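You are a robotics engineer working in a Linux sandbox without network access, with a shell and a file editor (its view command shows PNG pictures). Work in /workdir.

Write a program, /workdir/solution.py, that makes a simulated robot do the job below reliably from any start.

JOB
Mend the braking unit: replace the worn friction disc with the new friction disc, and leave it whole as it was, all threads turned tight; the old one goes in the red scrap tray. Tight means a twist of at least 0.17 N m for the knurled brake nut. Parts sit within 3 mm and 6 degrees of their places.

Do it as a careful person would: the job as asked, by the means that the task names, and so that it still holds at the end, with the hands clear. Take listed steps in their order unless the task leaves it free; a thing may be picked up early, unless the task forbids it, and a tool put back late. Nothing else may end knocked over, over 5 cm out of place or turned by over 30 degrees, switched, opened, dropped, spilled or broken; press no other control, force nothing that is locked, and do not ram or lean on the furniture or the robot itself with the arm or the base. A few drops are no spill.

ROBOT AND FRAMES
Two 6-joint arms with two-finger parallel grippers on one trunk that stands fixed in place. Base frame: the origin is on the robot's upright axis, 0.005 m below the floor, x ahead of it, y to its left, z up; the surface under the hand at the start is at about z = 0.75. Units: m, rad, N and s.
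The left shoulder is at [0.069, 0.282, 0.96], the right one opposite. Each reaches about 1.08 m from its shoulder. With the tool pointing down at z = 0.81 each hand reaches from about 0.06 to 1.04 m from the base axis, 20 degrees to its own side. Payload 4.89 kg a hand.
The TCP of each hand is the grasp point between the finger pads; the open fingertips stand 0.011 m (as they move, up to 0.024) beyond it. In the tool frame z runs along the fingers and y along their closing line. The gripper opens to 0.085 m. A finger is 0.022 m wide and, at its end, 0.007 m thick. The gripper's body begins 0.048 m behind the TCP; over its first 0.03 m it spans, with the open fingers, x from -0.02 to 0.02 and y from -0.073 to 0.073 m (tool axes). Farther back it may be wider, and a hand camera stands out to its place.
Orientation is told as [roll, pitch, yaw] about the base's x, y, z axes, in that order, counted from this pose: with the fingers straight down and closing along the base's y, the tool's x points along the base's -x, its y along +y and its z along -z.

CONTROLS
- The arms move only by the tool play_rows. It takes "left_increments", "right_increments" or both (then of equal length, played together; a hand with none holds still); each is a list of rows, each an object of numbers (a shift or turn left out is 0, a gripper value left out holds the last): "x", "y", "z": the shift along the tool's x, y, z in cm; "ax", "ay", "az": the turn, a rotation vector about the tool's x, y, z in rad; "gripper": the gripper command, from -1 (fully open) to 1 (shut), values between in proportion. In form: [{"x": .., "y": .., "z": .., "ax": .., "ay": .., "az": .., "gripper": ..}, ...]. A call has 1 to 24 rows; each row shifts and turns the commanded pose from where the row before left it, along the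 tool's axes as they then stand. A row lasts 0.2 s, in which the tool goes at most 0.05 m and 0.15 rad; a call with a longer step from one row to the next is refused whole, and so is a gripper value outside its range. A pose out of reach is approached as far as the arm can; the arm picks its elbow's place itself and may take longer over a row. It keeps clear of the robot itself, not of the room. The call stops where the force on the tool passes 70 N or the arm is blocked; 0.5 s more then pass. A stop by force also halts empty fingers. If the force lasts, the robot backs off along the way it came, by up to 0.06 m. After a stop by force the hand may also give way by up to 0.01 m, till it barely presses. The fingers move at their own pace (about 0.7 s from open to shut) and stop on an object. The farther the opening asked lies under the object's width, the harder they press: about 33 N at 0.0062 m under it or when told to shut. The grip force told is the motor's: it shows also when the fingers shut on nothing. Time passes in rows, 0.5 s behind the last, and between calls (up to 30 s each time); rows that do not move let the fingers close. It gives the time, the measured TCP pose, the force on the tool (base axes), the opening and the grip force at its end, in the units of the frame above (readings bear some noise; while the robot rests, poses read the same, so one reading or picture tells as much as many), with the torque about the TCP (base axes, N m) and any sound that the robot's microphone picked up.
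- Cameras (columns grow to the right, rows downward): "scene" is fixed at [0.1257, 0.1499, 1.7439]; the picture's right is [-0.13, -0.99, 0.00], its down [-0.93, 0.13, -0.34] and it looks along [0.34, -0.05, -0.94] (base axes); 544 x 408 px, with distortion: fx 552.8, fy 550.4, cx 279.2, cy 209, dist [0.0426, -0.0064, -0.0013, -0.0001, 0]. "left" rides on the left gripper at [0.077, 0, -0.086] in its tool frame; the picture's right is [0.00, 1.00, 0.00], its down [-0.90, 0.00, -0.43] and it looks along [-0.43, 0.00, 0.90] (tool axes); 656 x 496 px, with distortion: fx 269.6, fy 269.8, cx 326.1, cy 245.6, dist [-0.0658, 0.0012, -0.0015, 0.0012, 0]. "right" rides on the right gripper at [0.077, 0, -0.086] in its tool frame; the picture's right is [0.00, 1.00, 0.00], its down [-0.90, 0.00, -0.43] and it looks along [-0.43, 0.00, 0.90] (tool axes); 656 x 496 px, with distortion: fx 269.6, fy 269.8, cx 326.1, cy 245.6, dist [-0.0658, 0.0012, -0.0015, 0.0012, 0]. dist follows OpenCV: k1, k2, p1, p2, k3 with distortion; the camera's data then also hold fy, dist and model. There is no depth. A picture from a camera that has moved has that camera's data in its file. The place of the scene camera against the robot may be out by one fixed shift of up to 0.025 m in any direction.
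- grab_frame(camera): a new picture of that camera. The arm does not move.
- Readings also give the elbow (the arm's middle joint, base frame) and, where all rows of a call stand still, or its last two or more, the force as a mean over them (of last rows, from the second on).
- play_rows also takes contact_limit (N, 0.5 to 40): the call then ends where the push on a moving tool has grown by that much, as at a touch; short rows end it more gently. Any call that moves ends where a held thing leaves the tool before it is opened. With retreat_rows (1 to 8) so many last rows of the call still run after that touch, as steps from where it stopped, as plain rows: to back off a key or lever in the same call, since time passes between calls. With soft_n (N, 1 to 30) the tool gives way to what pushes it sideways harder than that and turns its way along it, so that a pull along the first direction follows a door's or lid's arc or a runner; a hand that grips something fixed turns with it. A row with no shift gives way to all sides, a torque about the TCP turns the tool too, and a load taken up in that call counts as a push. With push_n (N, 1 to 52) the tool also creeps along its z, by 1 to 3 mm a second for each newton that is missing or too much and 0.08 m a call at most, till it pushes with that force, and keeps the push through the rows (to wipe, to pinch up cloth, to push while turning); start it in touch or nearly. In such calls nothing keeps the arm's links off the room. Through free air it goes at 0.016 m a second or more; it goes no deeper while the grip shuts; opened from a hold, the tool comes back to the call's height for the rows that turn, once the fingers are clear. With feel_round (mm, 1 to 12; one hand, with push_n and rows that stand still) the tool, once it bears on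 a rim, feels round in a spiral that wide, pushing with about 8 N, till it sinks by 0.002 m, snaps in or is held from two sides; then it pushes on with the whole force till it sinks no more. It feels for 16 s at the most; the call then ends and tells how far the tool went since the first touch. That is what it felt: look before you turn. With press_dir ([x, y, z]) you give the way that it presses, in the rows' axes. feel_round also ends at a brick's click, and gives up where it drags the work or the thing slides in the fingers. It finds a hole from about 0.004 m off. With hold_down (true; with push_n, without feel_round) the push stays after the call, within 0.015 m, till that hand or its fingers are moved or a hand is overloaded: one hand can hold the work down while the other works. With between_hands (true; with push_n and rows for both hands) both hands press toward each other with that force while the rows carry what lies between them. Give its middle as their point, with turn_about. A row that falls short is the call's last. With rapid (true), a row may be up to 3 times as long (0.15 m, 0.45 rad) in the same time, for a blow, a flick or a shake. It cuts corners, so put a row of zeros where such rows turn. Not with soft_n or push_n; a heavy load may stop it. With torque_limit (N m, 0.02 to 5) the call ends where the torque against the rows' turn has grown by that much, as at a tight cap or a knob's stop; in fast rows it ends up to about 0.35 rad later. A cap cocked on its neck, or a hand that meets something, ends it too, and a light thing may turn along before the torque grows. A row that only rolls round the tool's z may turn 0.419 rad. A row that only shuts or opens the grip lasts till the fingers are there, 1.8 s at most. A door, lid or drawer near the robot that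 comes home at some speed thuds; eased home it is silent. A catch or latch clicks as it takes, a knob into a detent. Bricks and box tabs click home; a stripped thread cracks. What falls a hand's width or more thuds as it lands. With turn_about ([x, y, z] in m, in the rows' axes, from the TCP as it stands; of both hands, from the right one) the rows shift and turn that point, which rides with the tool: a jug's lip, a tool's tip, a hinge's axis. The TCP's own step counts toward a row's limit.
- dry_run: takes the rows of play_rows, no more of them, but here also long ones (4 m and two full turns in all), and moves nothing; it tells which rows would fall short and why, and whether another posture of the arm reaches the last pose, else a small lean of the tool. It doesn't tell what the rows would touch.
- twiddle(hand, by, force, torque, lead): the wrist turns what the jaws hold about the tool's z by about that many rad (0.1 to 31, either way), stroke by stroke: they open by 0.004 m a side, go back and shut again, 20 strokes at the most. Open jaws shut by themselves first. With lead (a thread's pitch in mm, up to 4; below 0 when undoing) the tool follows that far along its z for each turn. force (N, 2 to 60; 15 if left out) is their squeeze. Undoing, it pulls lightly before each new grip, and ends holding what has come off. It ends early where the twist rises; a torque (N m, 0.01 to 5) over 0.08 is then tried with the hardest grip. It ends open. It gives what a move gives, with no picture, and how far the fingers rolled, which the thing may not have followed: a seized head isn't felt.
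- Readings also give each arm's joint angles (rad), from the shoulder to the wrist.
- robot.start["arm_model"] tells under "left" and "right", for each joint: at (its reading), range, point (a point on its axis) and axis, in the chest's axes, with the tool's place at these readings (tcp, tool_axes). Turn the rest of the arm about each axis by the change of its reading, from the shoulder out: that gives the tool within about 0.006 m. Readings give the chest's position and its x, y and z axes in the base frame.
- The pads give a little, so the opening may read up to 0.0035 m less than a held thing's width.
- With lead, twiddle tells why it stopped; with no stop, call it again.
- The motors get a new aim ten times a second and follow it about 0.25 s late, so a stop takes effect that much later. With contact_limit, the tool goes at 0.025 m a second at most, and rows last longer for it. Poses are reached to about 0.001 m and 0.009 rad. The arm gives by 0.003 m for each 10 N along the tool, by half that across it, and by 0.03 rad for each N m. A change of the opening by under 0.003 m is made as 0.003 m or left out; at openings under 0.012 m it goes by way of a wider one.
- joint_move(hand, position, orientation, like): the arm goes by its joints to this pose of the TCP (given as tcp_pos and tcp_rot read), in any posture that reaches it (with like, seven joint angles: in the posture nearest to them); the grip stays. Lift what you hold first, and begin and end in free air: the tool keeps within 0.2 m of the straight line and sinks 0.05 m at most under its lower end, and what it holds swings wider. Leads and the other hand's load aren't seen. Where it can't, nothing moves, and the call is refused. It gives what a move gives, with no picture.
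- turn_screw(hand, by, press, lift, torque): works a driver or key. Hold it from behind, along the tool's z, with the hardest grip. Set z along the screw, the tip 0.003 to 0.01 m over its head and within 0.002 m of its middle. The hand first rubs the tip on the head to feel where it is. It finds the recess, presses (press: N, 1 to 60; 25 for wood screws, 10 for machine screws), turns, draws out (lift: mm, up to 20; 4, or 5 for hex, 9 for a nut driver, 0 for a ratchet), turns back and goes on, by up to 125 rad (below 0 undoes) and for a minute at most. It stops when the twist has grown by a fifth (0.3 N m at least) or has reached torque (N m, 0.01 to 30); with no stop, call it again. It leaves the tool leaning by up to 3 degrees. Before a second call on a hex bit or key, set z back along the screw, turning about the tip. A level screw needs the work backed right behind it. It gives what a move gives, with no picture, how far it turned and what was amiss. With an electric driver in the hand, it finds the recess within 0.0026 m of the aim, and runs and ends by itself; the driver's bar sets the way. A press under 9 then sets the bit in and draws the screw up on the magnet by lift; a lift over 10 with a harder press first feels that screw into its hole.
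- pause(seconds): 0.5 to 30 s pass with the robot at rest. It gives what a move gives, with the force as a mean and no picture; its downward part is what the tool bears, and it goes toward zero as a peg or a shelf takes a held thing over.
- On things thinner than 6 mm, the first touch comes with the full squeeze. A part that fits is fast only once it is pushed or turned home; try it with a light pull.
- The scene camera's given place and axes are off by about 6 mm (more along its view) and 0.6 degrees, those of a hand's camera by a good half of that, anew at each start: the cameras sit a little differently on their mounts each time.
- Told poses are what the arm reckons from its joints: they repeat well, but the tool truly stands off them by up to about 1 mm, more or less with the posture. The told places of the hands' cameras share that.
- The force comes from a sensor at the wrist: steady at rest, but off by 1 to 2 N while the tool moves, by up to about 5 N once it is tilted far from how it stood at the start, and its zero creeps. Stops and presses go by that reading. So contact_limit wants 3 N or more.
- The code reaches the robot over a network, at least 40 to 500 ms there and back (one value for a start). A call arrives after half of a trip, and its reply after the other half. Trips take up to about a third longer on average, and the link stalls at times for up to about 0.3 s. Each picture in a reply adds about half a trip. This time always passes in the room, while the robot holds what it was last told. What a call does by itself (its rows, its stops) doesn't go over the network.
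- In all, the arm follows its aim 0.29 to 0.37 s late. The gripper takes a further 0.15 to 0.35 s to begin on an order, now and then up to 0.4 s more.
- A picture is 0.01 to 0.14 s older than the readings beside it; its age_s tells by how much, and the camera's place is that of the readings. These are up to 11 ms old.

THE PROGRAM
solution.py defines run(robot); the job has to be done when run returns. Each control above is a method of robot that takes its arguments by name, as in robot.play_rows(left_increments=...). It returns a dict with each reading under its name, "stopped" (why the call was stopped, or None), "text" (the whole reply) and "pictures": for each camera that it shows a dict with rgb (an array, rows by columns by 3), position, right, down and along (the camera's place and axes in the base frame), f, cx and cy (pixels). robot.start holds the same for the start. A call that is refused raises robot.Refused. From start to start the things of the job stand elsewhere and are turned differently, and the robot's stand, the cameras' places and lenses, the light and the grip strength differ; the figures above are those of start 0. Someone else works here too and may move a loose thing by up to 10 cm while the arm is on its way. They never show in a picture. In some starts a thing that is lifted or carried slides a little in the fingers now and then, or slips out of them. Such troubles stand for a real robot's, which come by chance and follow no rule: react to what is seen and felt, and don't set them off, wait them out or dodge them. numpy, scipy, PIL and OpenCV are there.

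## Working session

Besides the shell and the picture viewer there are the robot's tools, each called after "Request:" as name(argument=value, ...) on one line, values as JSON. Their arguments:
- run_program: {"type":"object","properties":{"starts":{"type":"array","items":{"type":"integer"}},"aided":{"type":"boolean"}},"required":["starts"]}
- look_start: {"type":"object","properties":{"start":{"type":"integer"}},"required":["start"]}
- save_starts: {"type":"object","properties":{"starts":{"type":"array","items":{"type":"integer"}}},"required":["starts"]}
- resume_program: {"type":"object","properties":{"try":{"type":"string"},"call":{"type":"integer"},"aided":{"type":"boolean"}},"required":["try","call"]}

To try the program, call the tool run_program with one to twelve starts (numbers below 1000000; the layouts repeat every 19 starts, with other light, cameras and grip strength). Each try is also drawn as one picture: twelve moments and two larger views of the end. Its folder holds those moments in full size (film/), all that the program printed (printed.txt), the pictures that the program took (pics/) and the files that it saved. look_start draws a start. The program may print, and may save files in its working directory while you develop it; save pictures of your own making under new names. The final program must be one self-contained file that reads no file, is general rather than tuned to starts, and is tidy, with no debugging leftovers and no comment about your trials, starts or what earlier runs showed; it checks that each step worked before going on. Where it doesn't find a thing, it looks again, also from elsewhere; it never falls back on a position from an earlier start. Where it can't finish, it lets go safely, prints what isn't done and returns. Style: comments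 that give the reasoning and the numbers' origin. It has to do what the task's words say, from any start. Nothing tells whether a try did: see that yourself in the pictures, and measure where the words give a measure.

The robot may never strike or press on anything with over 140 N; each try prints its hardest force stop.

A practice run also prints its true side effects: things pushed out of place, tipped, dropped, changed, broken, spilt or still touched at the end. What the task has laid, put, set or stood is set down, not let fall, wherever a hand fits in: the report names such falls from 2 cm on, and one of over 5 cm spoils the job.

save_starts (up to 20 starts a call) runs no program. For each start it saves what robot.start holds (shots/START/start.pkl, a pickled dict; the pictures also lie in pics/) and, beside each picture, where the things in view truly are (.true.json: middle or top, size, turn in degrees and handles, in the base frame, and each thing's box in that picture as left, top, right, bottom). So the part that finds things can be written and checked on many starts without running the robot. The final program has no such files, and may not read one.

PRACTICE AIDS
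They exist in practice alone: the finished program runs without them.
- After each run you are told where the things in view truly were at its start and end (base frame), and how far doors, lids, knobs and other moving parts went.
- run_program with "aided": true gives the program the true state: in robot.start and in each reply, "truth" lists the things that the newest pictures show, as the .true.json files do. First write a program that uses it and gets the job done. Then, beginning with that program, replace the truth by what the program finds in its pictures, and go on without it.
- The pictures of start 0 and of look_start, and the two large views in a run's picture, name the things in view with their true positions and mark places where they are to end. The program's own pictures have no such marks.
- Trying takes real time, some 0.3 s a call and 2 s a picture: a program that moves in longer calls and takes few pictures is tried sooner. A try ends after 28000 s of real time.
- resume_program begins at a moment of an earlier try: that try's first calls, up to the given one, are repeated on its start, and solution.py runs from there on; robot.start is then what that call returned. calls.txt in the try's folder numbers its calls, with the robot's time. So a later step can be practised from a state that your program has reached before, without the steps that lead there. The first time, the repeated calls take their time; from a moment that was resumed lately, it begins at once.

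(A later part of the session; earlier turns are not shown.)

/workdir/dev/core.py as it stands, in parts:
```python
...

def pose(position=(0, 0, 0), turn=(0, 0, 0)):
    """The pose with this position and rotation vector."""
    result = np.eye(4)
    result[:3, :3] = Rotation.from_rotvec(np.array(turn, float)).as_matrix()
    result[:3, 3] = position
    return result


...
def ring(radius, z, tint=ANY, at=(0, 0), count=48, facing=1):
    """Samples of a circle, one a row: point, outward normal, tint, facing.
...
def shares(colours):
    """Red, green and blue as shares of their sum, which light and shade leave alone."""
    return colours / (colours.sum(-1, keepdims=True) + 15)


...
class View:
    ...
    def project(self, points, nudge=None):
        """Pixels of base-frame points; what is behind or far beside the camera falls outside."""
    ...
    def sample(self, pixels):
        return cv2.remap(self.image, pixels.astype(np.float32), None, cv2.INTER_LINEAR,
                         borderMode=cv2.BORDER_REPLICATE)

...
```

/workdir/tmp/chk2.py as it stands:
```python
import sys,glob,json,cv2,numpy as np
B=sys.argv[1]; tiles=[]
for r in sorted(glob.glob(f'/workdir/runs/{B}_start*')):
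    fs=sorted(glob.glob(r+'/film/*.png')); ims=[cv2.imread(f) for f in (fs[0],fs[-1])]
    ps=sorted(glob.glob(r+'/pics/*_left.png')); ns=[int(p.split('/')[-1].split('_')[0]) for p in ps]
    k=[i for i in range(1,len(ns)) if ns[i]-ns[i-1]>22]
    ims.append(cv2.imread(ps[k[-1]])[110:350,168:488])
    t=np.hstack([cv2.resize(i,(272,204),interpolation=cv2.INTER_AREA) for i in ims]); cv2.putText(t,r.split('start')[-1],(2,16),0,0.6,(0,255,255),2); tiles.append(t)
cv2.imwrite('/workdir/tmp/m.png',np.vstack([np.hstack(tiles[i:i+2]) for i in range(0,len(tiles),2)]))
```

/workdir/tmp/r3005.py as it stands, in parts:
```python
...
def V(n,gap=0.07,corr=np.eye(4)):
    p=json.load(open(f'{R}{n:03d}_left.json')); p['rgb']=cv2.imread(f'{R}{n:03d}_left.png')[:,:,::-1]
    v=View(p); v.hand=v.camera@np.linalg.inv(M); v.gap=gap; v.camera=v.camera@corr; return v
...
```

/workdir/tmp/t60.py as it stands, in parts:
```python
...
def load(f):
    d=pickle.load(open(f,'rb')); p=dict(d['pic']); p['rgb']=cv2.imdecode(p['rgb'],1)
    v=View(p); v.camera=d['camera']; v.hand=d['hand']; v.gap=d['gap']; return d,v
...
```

```bash
cd /workdir && cmp solution.py dev/core.py && cp solution.py tmp/final43.py && rm -rf dev_bak43 && cp -r dev dev_bak43 && ls -d runs/*_start303[3-9] runs/*_start304[0-4] 2>/dev/null
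```

```text
(no output)
```

Request:
run_program(starts=[3033,3034,3035,3036,3037,3038,3039,3040,3041,3042,3043,3044])

```text
start 3033: the program ran to its end; ended at 1161 s after 499 calls; force stops 0; side effects: none; picture: runs/043_start3033/film.png
truly, at the start (base frame, m): braking unit middle [0.833, 0.14, 0.793], turned -47.0 degrees; new friction disc middle [0.932, 0.484, 0.766], turned 65.0 degrees; red brake cover middle [0.833, 0.14, 0.837], turned -47.0 degrees; red scrap tray top [0.929, -0.154, 0.752], turned -59.0 degrees
truly, at the end (base frame, m): braking unit middle [0.833, 0.14, 0.793], turned -47.0 degrees; red brake cover middle [0.833, 0.14, 0.837], turned -47.0 degrees; worn friction disc middle [0.93, -0.154, 0.762], turned -41.0 degrees; red scrap tray top [0.929, -0.154, 0.752], turned -59.0 degrees; brake leaflet middle [1.096, 0.189, 0.88], turned -95.0 degrees; red scrap tray middle [0.929, -0.154, 0.76], turned -59.0 degrees
nut 1 is down and holds 0.22 N m
nut 2 is down and holds 0.21 N m
nut 3 is down and holds 0.22 N m
the cover is home, pressed with 24 N
Done: the new disc is in, the nuts are tight, the cover is on, the worn disc is in the tray.

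start 3034: the program ran to its end; ended at 1166 s after 492 calls; force stops 0; side effects: none; picture: runs/043_start3034/film.png
truly, at the start (base frame, m): braking unit middle [0.671, 0.086, 0.788], turned -136.0 degrees; new friction disc middle [0.97, 0.362, 0.761], turned -77.0 degrees; red brake cover middle [0.671, 0.086, 0.832], turned -136.0 degrees; red scrap tray top [0.631, -0.134, 0.747], turned -135.0 degrees; red scrap tray middle [0.631, -0.134, 0.755], turned -135.0 degrees
truly, at the end (base frame, m): braking unit middle [0.671, 0.086, 0.788], turned -136.0 degrees; red brake cover middle [0.671, 0.086, 0.832], turned -136.0 degrees; worn friction disc middle [0.632, -0.135, 0.757], turned -155.0 degrees; red scrap tray top [0.631, -0.134, 0.747], turned -135.0 degrees; brake leaflet middle [0.945, 0.041, 0.876], turned -129.0 degrees; red scrap tray middle [0.631, -0.134, 0.755], turned -135.0 degrees
nut 1 is down and holds 0.21 N m
nut 2 is down and holds 0.21 N m
nut 3 is down and holds 0.21 N m
the cover is home, pressed with 28 N
Done: the new disc is in, the nuts are tight, the cover is on, the worn disc is in the tray.

start 3035: the program ran to its end; ended at 1067 s after 490 calls; force stops 0; side effects: none; picture: runs/043_start3035/film.png
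truly, at the start (base frame, m): braking unit middle [0.633, 0.184, 0.791], turned -135.0 degrees; new friction disc middle [0.628, 0.355, 0.764], turned 126.0 degrees; red brake cover middle [0.633, 0.184, 0.835], turned -135.0 degrees; red scrap tray top [0.719, -0.223, 0.75], turned -108.0 degrees; spares board middle [0.624, 0.391, 0.75], turned -75.0 degrees; brake leaflet middle [0.885, 0.108, 0.879], turned -86.0 degrees; red scrap tray middle [0.719, -0.223, 0.758], turned -108.0 degrees
truly, at the end (base frame, m): braking unit middle [0.633, 0.184, 0.791], turned -135.0 degrees; red brake cover middle [0.633, 0.184, 0.835], turned -135.0 degrees; worn friction disc middle [0.719, -0.223, 0.76], turned 174.0 degrees; red scrap tray top [0.719, -0.223, 0.75], turned -108.0 degrees; brake leaflet middle [0.885, 0.108, 0.879], turned -86.0 degrees; spares board middle [0.624, 0.391, 0.75], turned -75.0 degrees
nut 1 is down and holds 0.23 N m
nut 2 is down and holds 0.21 N m
nut 3 is down and holds 0.23 N m
the cover is home, pressed with 25 N
Done: the new disc is in, the nuts are tight, the cover is on, the worn disc is in the tray.

start 3036: the program ran to its end; ended at 1154 s after 486 calls; force stops 0; side effects: none; picture: runs/043_start3036/film.png
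truly, at the start (base frame, m): braking unit middle [0.643, 0.119, 0.797], turned -126.0 degrees; new friction disc middle [0.845, 0.34, 0.769], turned 127.0 degrees; red brake cover middle [0.643, 0.119, 0.841], turned -126.0 degrees; red scrap tray top [0.674, -0.156, 0.756], turned -109.0 degrees; red scrap tray middle [0.674, -0.156, 0.765], turned -109.0 degrees; spares board middle [0.918, 0.354, 0.756], turned -121.0 degrees
truly, at the end (base frame, m): braking unit middle [0.642, 0.12, 0.797], turned -126.0 degrees; red brake cover middle [0.642, 0.12, 0.841], turned -126.0 degrees; worn friction disc middle [0.674, -0.155, 0.766], turned -153.0 degrees; red scrap tray top [0.674, -0.156, 0.756], turned -109.0 degrees; brake leaflet middle [0.966, 0.054, 0.885], turned -125.0 degrees; red scrap tray middle [0.674, -0.156, 0.765], turned -109.0 degrees
nut 1 is down and holds 0.22 N m
nut 2 is down and holds 0.23 N m
nut 3 is down and holds 0.22 N m
the cover is home, pressed with 29 N
Done: the new disc is in, the nuts are tight, the cover is on, the worn disc is in the tray.

start 3037: the program ran to its end; ended at 1119 s after 483 calls; force stops 0; side effects: none; picture: runs/043_start3037/film.png
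truly, at the start (base frame, m): braking unit middle [0.493, 0.166, 0.788], turned -99.0 degrees; new friction disc middle [0.751, 0.409, 0.76], turned -92.0 degrees; red brake cover middle [0.493, 0.166, 0.832], turned -99.0 degrees; red scrap tray top [0.59, -0.19, 0.747], turned -106.0 degrees; red scrap tray middle [0.59, -0.19, 0.756], turned -106.0 degrees; spares board middle [0.687, 0.413, 0.747], turned -101.0 degrees
truly, at the end (base frame, m): braking unit middle [0.493, 0.166, 0.788], turned -99.0 degrees; red brake cover middle [0.493, 0.166, 0.832], turned -99.0 degrees; worn friction disc middle [0.59, -0.191, 0.757], turned -130.0 degrees; red scrap tray top [0.59, -0.19, 0.747], turned -106.0 degrees; brake leaflet middle [0.842, 0.117, 0.876], turned -96.0 degrees; spares board middle [0.687, 0.413, 0.747], turned -101.0 degrees
nut 1 is down and holds 0.25 N m
nut 2 is down and holds 0.22 N m
nut 3 is down and holds 0.23 N m
the cover is home, pressed with 20 N
Done: the new disc is in, the nuts are tight, the cover is on, the worn disc is in the tray.

start 3038: the program ran to its end; ended at 1267 s after 497 calls; force stops 0; side effects: none; picture: runs/043_start3038/film.png
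truly, at the start (base frame, m): braking unit middle [0.374, 0.056, 0.78], turned -75.0 degrees; new friction disc middle [0.436, 0.394, 0.753], turned -175.0 degrees; red brake cover middle [0.374, 0.056, 0.824], turned -75.0 degrees; red scrap tray top [0.534, -0.205, 0.739], turned -93.0 degrees; brake leaflet middle [0.697, 0.158, 0.868], turned -96.0 degrees; red scrap tray middle [0.534, -0.205, 0.748], turned -93.0 degrees; spares board middle [0.488, 0.382, 0.739], turned -107.0 degrees
truly, at the end (base frame, m): braking unit middle [0.374, 0.056, 0.78], turned -75.0 degrees; red brake cover middle [0.374, 0.056, 0.824], turned -75.0 degrees; worn friction disc middle [0.534, -0.204, 0.749], turned -103.0 degrees; red scrap tray top [0.534, -0.205, 0.739], turned -93.0 degrees; brake leaflet middle [0.697, 0.158, 0.868], turned -96.0 degrees; red scrap tray middle [0.534, -0.205, 0.748], turned -93.0 degrees
nut 1 is down and holds 0.23 N m
nut 2 is down and holds 0.21 N m
nut 3 is down and holds 0.24 N m
the cover is home, pressed with 28 N
Done: the new disc is in, the nuts are tight, the cover is on, the worn disc is in the tray.

start 3039: the program ran to its end; ended at 1408 s after 572 calls; force stops 0; side effects: none; picture: runs/043_start3039/film.png
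truly, at the start (base frame, m): braking unit middle [0.885, 0.162, 0.787], turned -120.0 degrees; new friction disc middle [1.066, 0.261, 0.76], turned 124.0 degrees; red brake cover middle [0.885, 0.162, 0.831], turned -120.0 degrees; red scrap tray top [0.615, -0.197, 0.746], turned -145.0 degrees; red scrap tray middle [0.615, -0.197, 0.755], turned -145.0 degrees
truly, at the end (base frame, m): braking unit middle [0.885, 0.162, 0.787], turned -120.0 degrees; red brake cover middle [0.885, 0.162, 0.831], turned -120.0 degrees; worn friction disc middle [0.602, -0.207, 0.756], turned -22.0 degrees; red scrap tray top [0.602, -0.207, 0.746], turned -141.0 degrees; spares board middle [1.068, 0.208, 0.746], turned -146.0 degrees; brake leaflet middle [0.942, -0.172, 0.875], turned -142.0 degrees
put the worn disc in the scrap tray: the worn disc has slipped out of the fingers
nut 1 is down and holds 0.23 N m
nut 2 is down and holds 0.25 N m
nut 3 is down and holds 0.21 N m
the cover is home, pressed with 28 N
Done: the new disc is in, the nuts are tight, the cover is on, the worn disc is in the tray.

start 3040: the program ran to its end; ended at 1238 s after 509 calls; force stops 0; side effects: none; picture: runs/043_start3040/film.png
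truly, at the start (base frame, m): braking unit middle [0.454, 0.14, 0.781], turned -55.0 degrees; new friction disc middle [0.424, 0.449, 0.753], turned 122.0 degrees; red brake cover middle [0.454, 0.14, 0.825], turned -55.0 degrees; red scrap tray top [0.586, -0.145, 0.74], turned -82.0 degrees; red scrap tray middle [0.586, -0.145, 0.748], turned -82.0 degrees; spares board middle [0.483, 0.454, 0.74], turned -78.0 degrees; brake leaflet middle [0.73, 0.137, 0.869], turned -82.0 degrees
truly, at the end (base frame, m): braking unit middle [0.454, 0.14, 0.781], turned -55.0 degrees; red brake cover middle [0.454, 0.14, 0.825], turned -55.0 degrees; worn friction disc middle [0.587, -0.145, 0.75], turned -68.0 degrees; red scrap tray top [0.586, -0.145, 0.74], turned -82.0 degrees; brake leaflet middle [0.73, 0.137, 0.869], turned -82.0 degrees; red scrap tray middle [0.586, -0.145, 0.748], turned -82.0 degrees; spares board middle [0.483, 0.454, 0.74], turned -78.0 degrees
fit the new disc: the new disc has been moved
nut 1 is down and holds 0.25 N m
nut 2 is down and holds 0.21 N m
nut 3 is down and holds 0.21 N m
the cover is home, pressed with 27 N
Done: the new disc is in, the nuts are tight, the cover is on, the worn disc is in the tray.

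start 3041: the program ran to its end; ended at 1207 s after 480 calls; force stops 0; side effects: none; picture: runs/043_start3041/film.png
truly, at the start (base frame, m): braking unit middle [0.401, 0.357, 0.784], turned -40.0 degrees; new friction disc middle [0.441, 0.567, 0.757], turned 0.0 degrees; red brake cover middle [0.401, 0.357, 0.828], turned -40.0 degrees; red scrap tray top [0.565, -0.04, 0.743], turned -60.0 degrees; red scrap tray middle [0.565, -0.04, 0.751], turned -60.0 degrees; spares board middle [0.467, 0.561, 0.743], turned -85.0 degrees; brake leaflet middle [0.7, 0.357, 0.871], turned -84.0 degrees
truly, at the end (base frame, m): braking unit middle [0.402, 0.357, 0.784], turned -40.0 degrees; red brake cover middle [0.402, 0.357, 0.828], turned -40.0 degrees; worn friction disc middle [0.565, -0.04, 0.753], turned -91.0 degrees; red scrap tray top [0.565, -0.04, 0.743], turned -60.0 degrees; brake leaflet middle [0.7, 0.357, 0.871], turned -84.0 degrees; spares board middle [0.467, 0.561, 0.743], turned -85.0 degrees
nut 1 is down and holds 0.21 N m
nut 2 is down and holds 0.22 N m
nut 3 is down and holds 0.22 N m
the cover is home, pressed with 21 N
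Done: the new disc is in, the nuts are tight, the cover is on, the worn disc is in the tray.

start 3042: the program ran to its end; ended at 1152 s after 502 calls; force stops 0; side effects: none; picture: runs/043_start3042/film.png
truly, at the start (base frame, m): braking unit middle [0.666, 0.091, 0.791], turned -99.0 degrees; new friction disc middle [0.863, 0.327, 0.764], turned 60.0 degrees; red brake cover middle [0.666, 0.091, 0.835], turned -99.0 degrees; red scrap tray top [0.602, -0.14, 0.75], turned -113.0 degrees; red scrap tray middle [0.602, -0.14, 0.758], turned -113.0 degrees; spares board middle [0.902, 0.352, 0.75], turned -125.0 degrees; brake leaflet middle [0.93, 0.002, 0.878], turned -127.0 degrees
truly, at the end (base frame, m): braking unit middle [0.665, 0.091, 0.791], turned -99.0 degrees; red brake cover middle [0.665, 0.091, 0.835], turned -99.0 degrees; worn friction disc middle [0.603, -0.14, 0.76], turned -96.0 degrees; red scrap tray top [0.602, -0.14, 0.75], turned -113.0 degrees; brake leaflet middle [0.93, 0.002, 0.878], turned -127.0 degrees; red scrap tray middle [0.602, -0.14, 0.758], turned -113.0 degrees
nut 1 is down and holds 0.22 N m
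nut 2 is down and holds 0.23 N m
nut 3 is down and holds 0.21 N m
the cover is home, pressed with 16 N
Done: the new disc is in, the nuts are tight, the cover is on, the worn disc is in the tray.

start 3043: the program ran to its end; ended at 1070 s after 487 calls; force stops 0; side effects: none; picture: runs/043_start3043/film.png
truly, at the start (base frame, m): braking unit middle [0.732, 0.141, 0.78], turned -111.0 degrees; new friction disc middle [0.829, 0.314, 0.752], turned -147.0 degrees; red brake cover middle [0.732, 0.141, 0.825], turned -111.0 degrees; red scrap tray top [0.617, -0.187, 0.739], turned -124.0 degrees; red scrap tray middle [0.617, -0.187, 0.748], turned -124.0 degrees
truly, at the end (base frame, m): braking unit middle [0.732, 0.141, 0.78], turned -111.0 degrees; red brake cover middle [0.732, 0.141, 0.825], turned -111.0 degrees; worn friction disc middle [0.617, -0.187, 0.75], turned -158.0 degrees; red scrap tray top [0.617, -0.187, 0.739], turned -124.0 degrees; brake leaflet middle [0.955, -0.005, 0.868], turned -133.0 degrees; spares board middle [0.889, 0.296, 0.739], turned -121.0 degrees
nut 1 is down and holds 0.24 N m
nut 2 is down and holds 0.22 N m
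nut 3 is down and holds 0.22 N m
the cover is home, pressed with 21 N
Done: the new disc is in, the nuts are tight, the cover is on, the worn disc is in the tray.

start 3044: the program ran to its end; ended at 1427 s after 542 calls; force stops 0; side effects: none; picture: runs/043_start3044/film.png
truly, at the start (base frame, m): braking unit middle [0.441, 0.107, 0.794], turned -165.0 degrees; new friction disc middle [0.567, 0.372, 0.765], turned 80.0 degrees; red brake cover middle [0.441, 0.107, 0.838], turned -165.0 degrees; red scrap tray top [0.541, -0.203, 0.753], turned -91.0 degrees; spares board middle [0.502, 0.336, 0.753], turned -91.0 degrees; red scrap tray middle [0.541, -0.203, 0.761], turned -91.0 degrees; brake leaflet middle [0.712, 0.015, 0.881], turned -88.0 degrees
truly, at the end (base frame, m): braking unit middle [0.441, 0.107, 0.794], turned -166.0 degrees; red brake cover middle [0.441, 0.107, 0.838], turned -166.0 degrees; worn friction disc middle [0.541, -0.203, 0.763], turned 168.0 degrees; red scrap tray top [0.541, -0.203, 0.753], turned -91.0 degrees; brake leaflet middle [0.712, 0.015, 0.881], turned -88.0 degrees; spares board middle [0.502, 0.336, 0.753], turned -91.0 degrees
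fit the new disc: the new disc has been moved
nut 1 is down and holds 0.22 N m
nut 2 is down and holds 0.26 N m
nut 3 is down and holds 0.22 N m
fit the cover: the cover has slipped out of the fingers
the cover is home, pressed with 20 N
Done: the new disc is in, the nuts are tight, the cover is on, the worn disc is in the tray.
```

```bash
cd /workdir && python3 tmp/chk2.py 043 && cp tmp/m.png tmp/m043.png && cat > tmp/chk3.py <<'EOF'
# for each try: the last hand picture that shows the new disc in the unit, with its measured offset
import sys,glob,json,cv2,numpy as np
sys.path.insert(0,'/workdir/tmp')
import r3005
from r3005 import *
U={3033:(0.833,0.14,0.793),3034:(0.671,0.086,0.788),3035:(0.633,0.184,0.791),3036:(0.643,0.119,0.797),3037:(0.493,0.166,0.788),3038:(0.374,0.056,0.78),3039:(0.885,0.162,0.787),3040:(0.454,0.14,0.781),3041:(0.401,0.357,0.784),3042:(0.666,0.091,0.791),3043:(0.732,0.141,0.78),3044:(0.441,0.107,0.794)}
tiles=[]
for s,(x,y,z) in U.items():
    r3005.R=f'/workdir/runs/043_start{s}/pics/'
    ns=sorted(int(p.split('/')[-1].split('_')[0]) for p in glob.glob(r3005.R+'*_left.png'))[1:]
    c=np.array([x,y,z-0.045+0.075]); pts=ring(0.022,0,count=24)[:,:3]+c; best=None
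    for n in ns:
        pos=np.array(json.load(open(f'{r3005.R}{n:03d}_left.json'))['position'])
        if np.linalg.norm(pos-c)>0.22: continue
        v=V(n); col=v.sample(v.project(pts)[None]); sh=shares(col)[0]
        yel=np.median(np.minimum(sh[:,0],sh[:,1])-sh[:,2])
        if yel>0.055 and np.median(sh[:,0]-sh[:,1])<0.15: best=n,v.project(c[None])[0]
    n,(u,w)=best; im=cv2.imread(f'{r3005.R}{n:03d}_left.png')
    t=cv2.resize(cv2.getRectSubPix(im,(240,240),(float(u),float(w))),(300,300)); cv2.putText(t,f'{s} #{n}',(2,18),0,0.6,(0,255,255),2); tiles.append(t)
cv2.imwrite('/workdir/tmp/m3.png',np.vstack([np.hstack(tiles[i:i+4]) for i in range(0,12,4)]))
EOF
python3 tmp/chk3.py
```

```text
(no output)
```

View /workdir/tmp/m043.png

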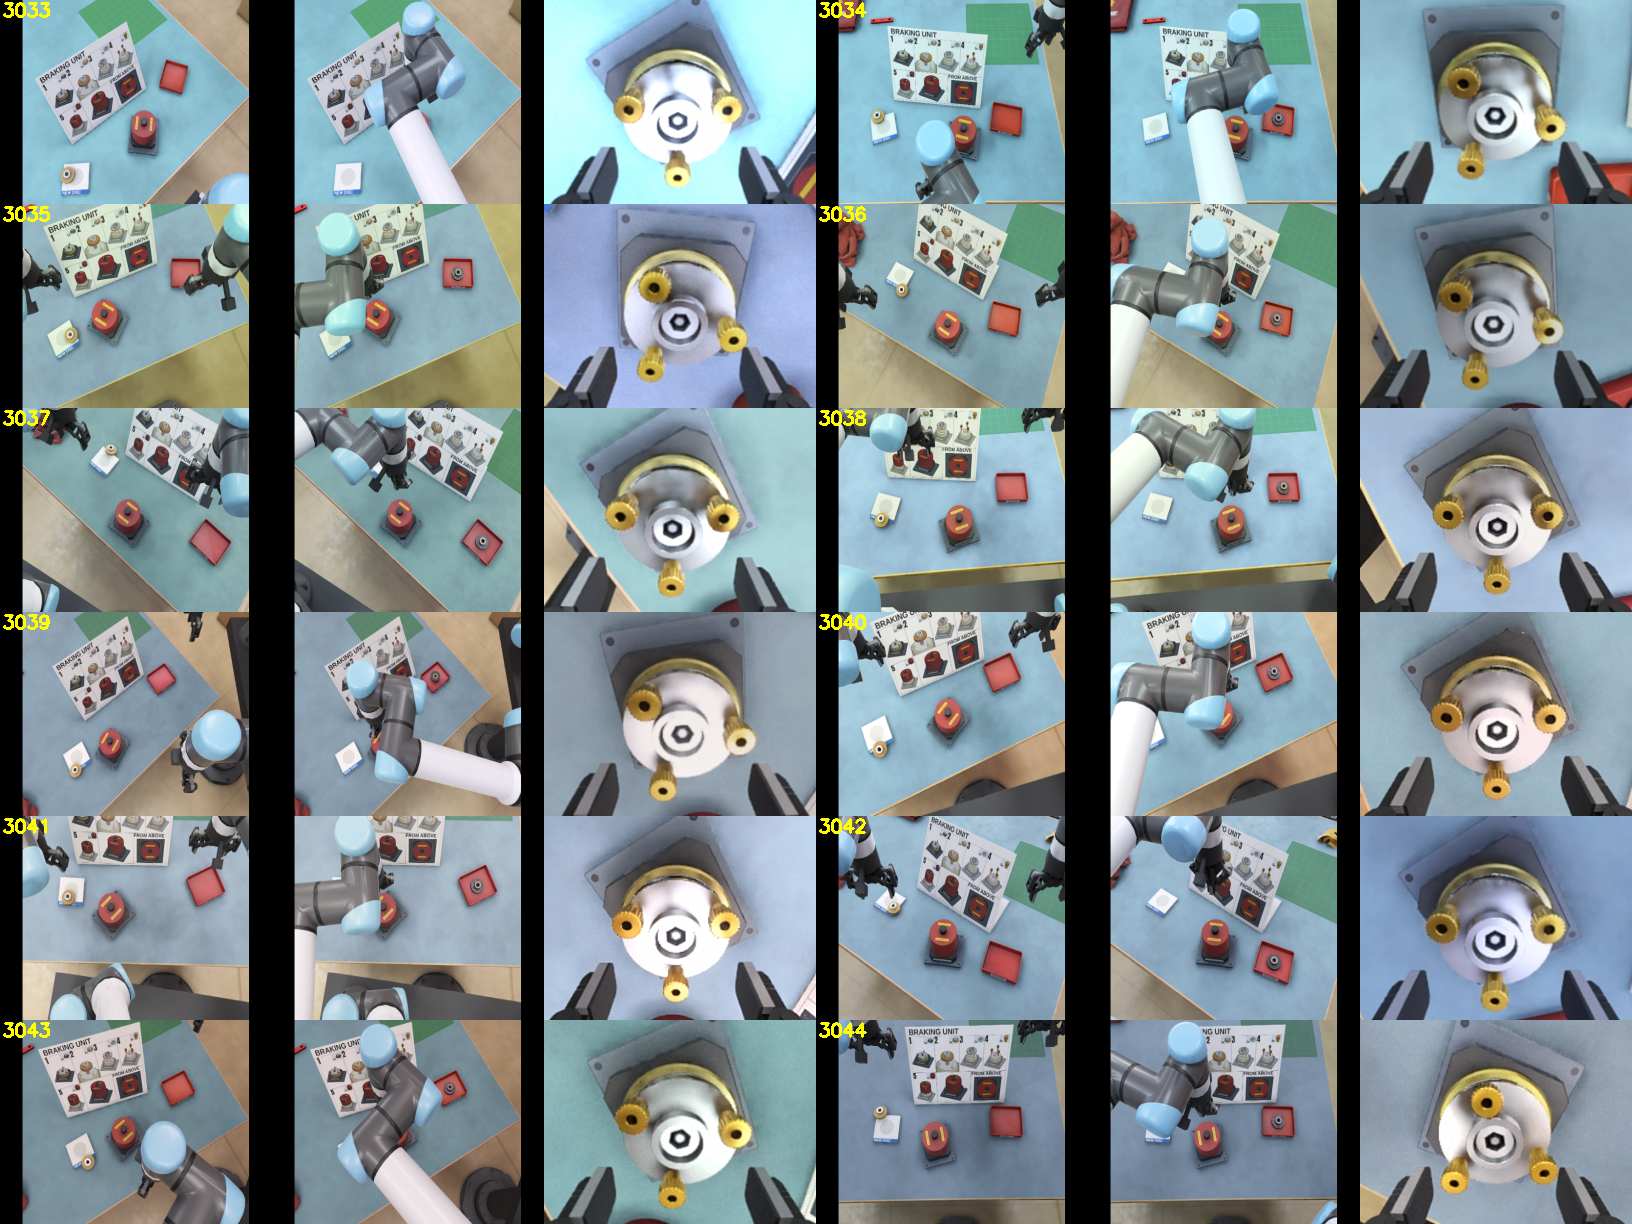

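View /workdir/tmp/m3.png

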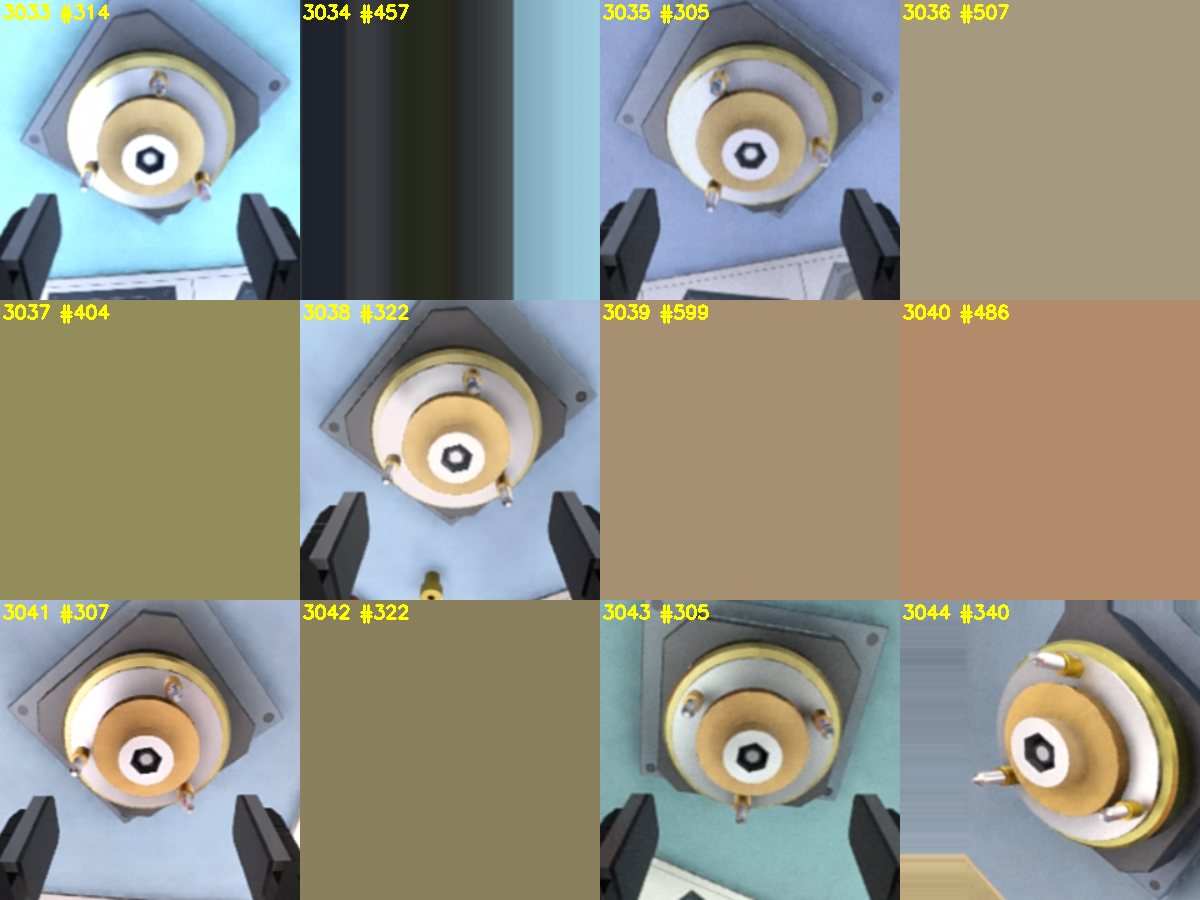

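View /workdir/runs/043_start3039/film.png

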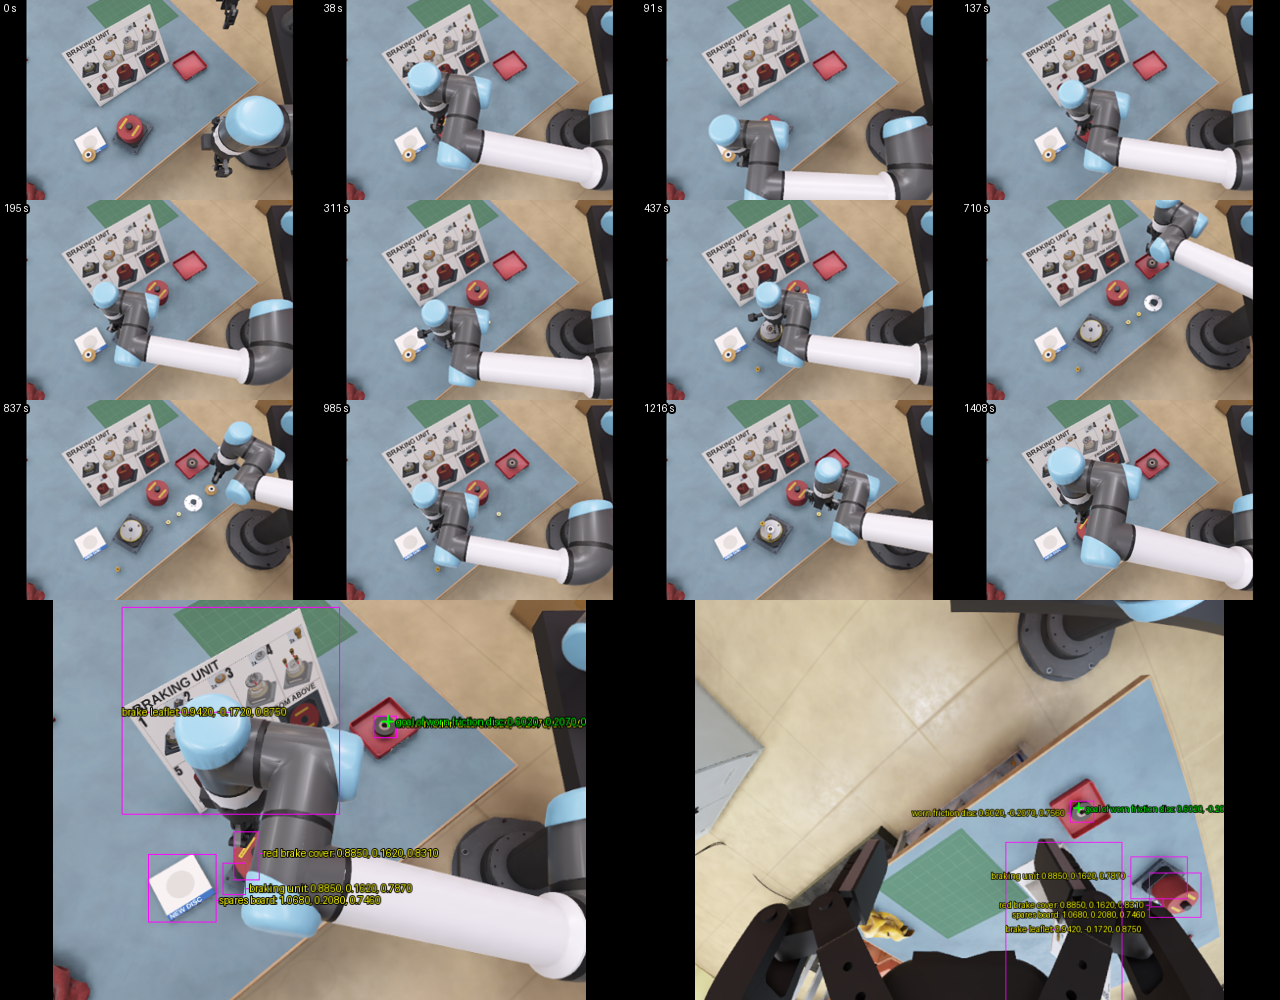

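```bash
cd /workdir && sed -i 's/        v=V(n); col=/        v=V(n); px=v.project(c[None])[0]\n        if abs(px[0]-326)>60 or abs(px[1]-230)>90: continue\n        col=/' tmp/chk3.py && python3 tmp/chk3.py; cmp solution.py runs/043_start3044/solution.py && cmp solution.py tmp/final43.py && echo "same file as tried"; awk 'length>120' solution.py | wc -l; grep -nE "open\(|pickle|truth|imwrite|imread|np\.load|np\.save|\bstart [0-9]|30[0-9][0-9]\b|debug|TODO" solution.py; python3 -m pyflakes solution.py 2>&1 | head; grep -n "^def run\|^import\|^from" solution.py
```

```text
same file as tried
0
python3.13: No module named pyflakes
11:from collections import namedtuple
12:from contextlib import contextmanager, suppress
13:from functools import cache, partial
14:from itertools import chain, product
16:import cv2
17:import numpy as np
18:from scipy.spatial.transform import Rotation
1890:def run(robot):
```

View /workdir/tmp/m3.png

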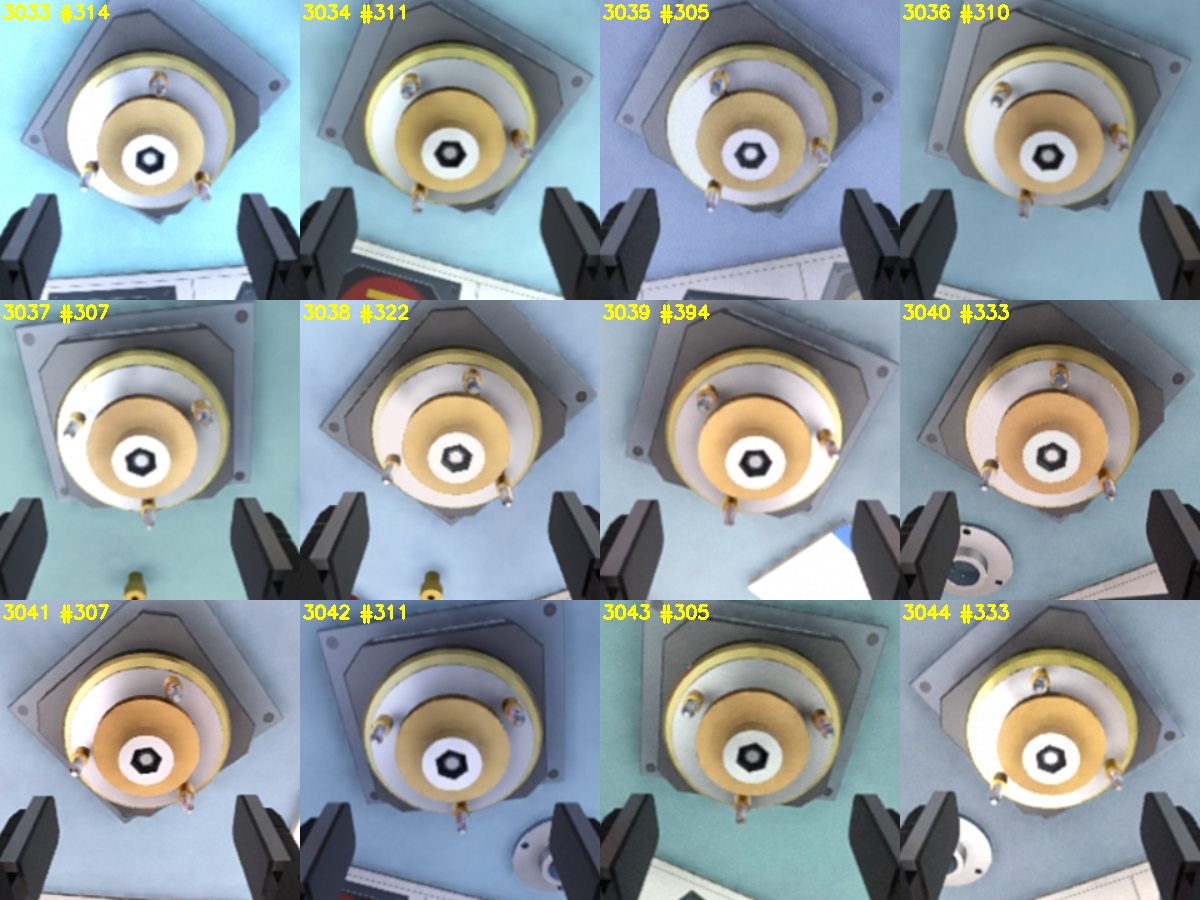

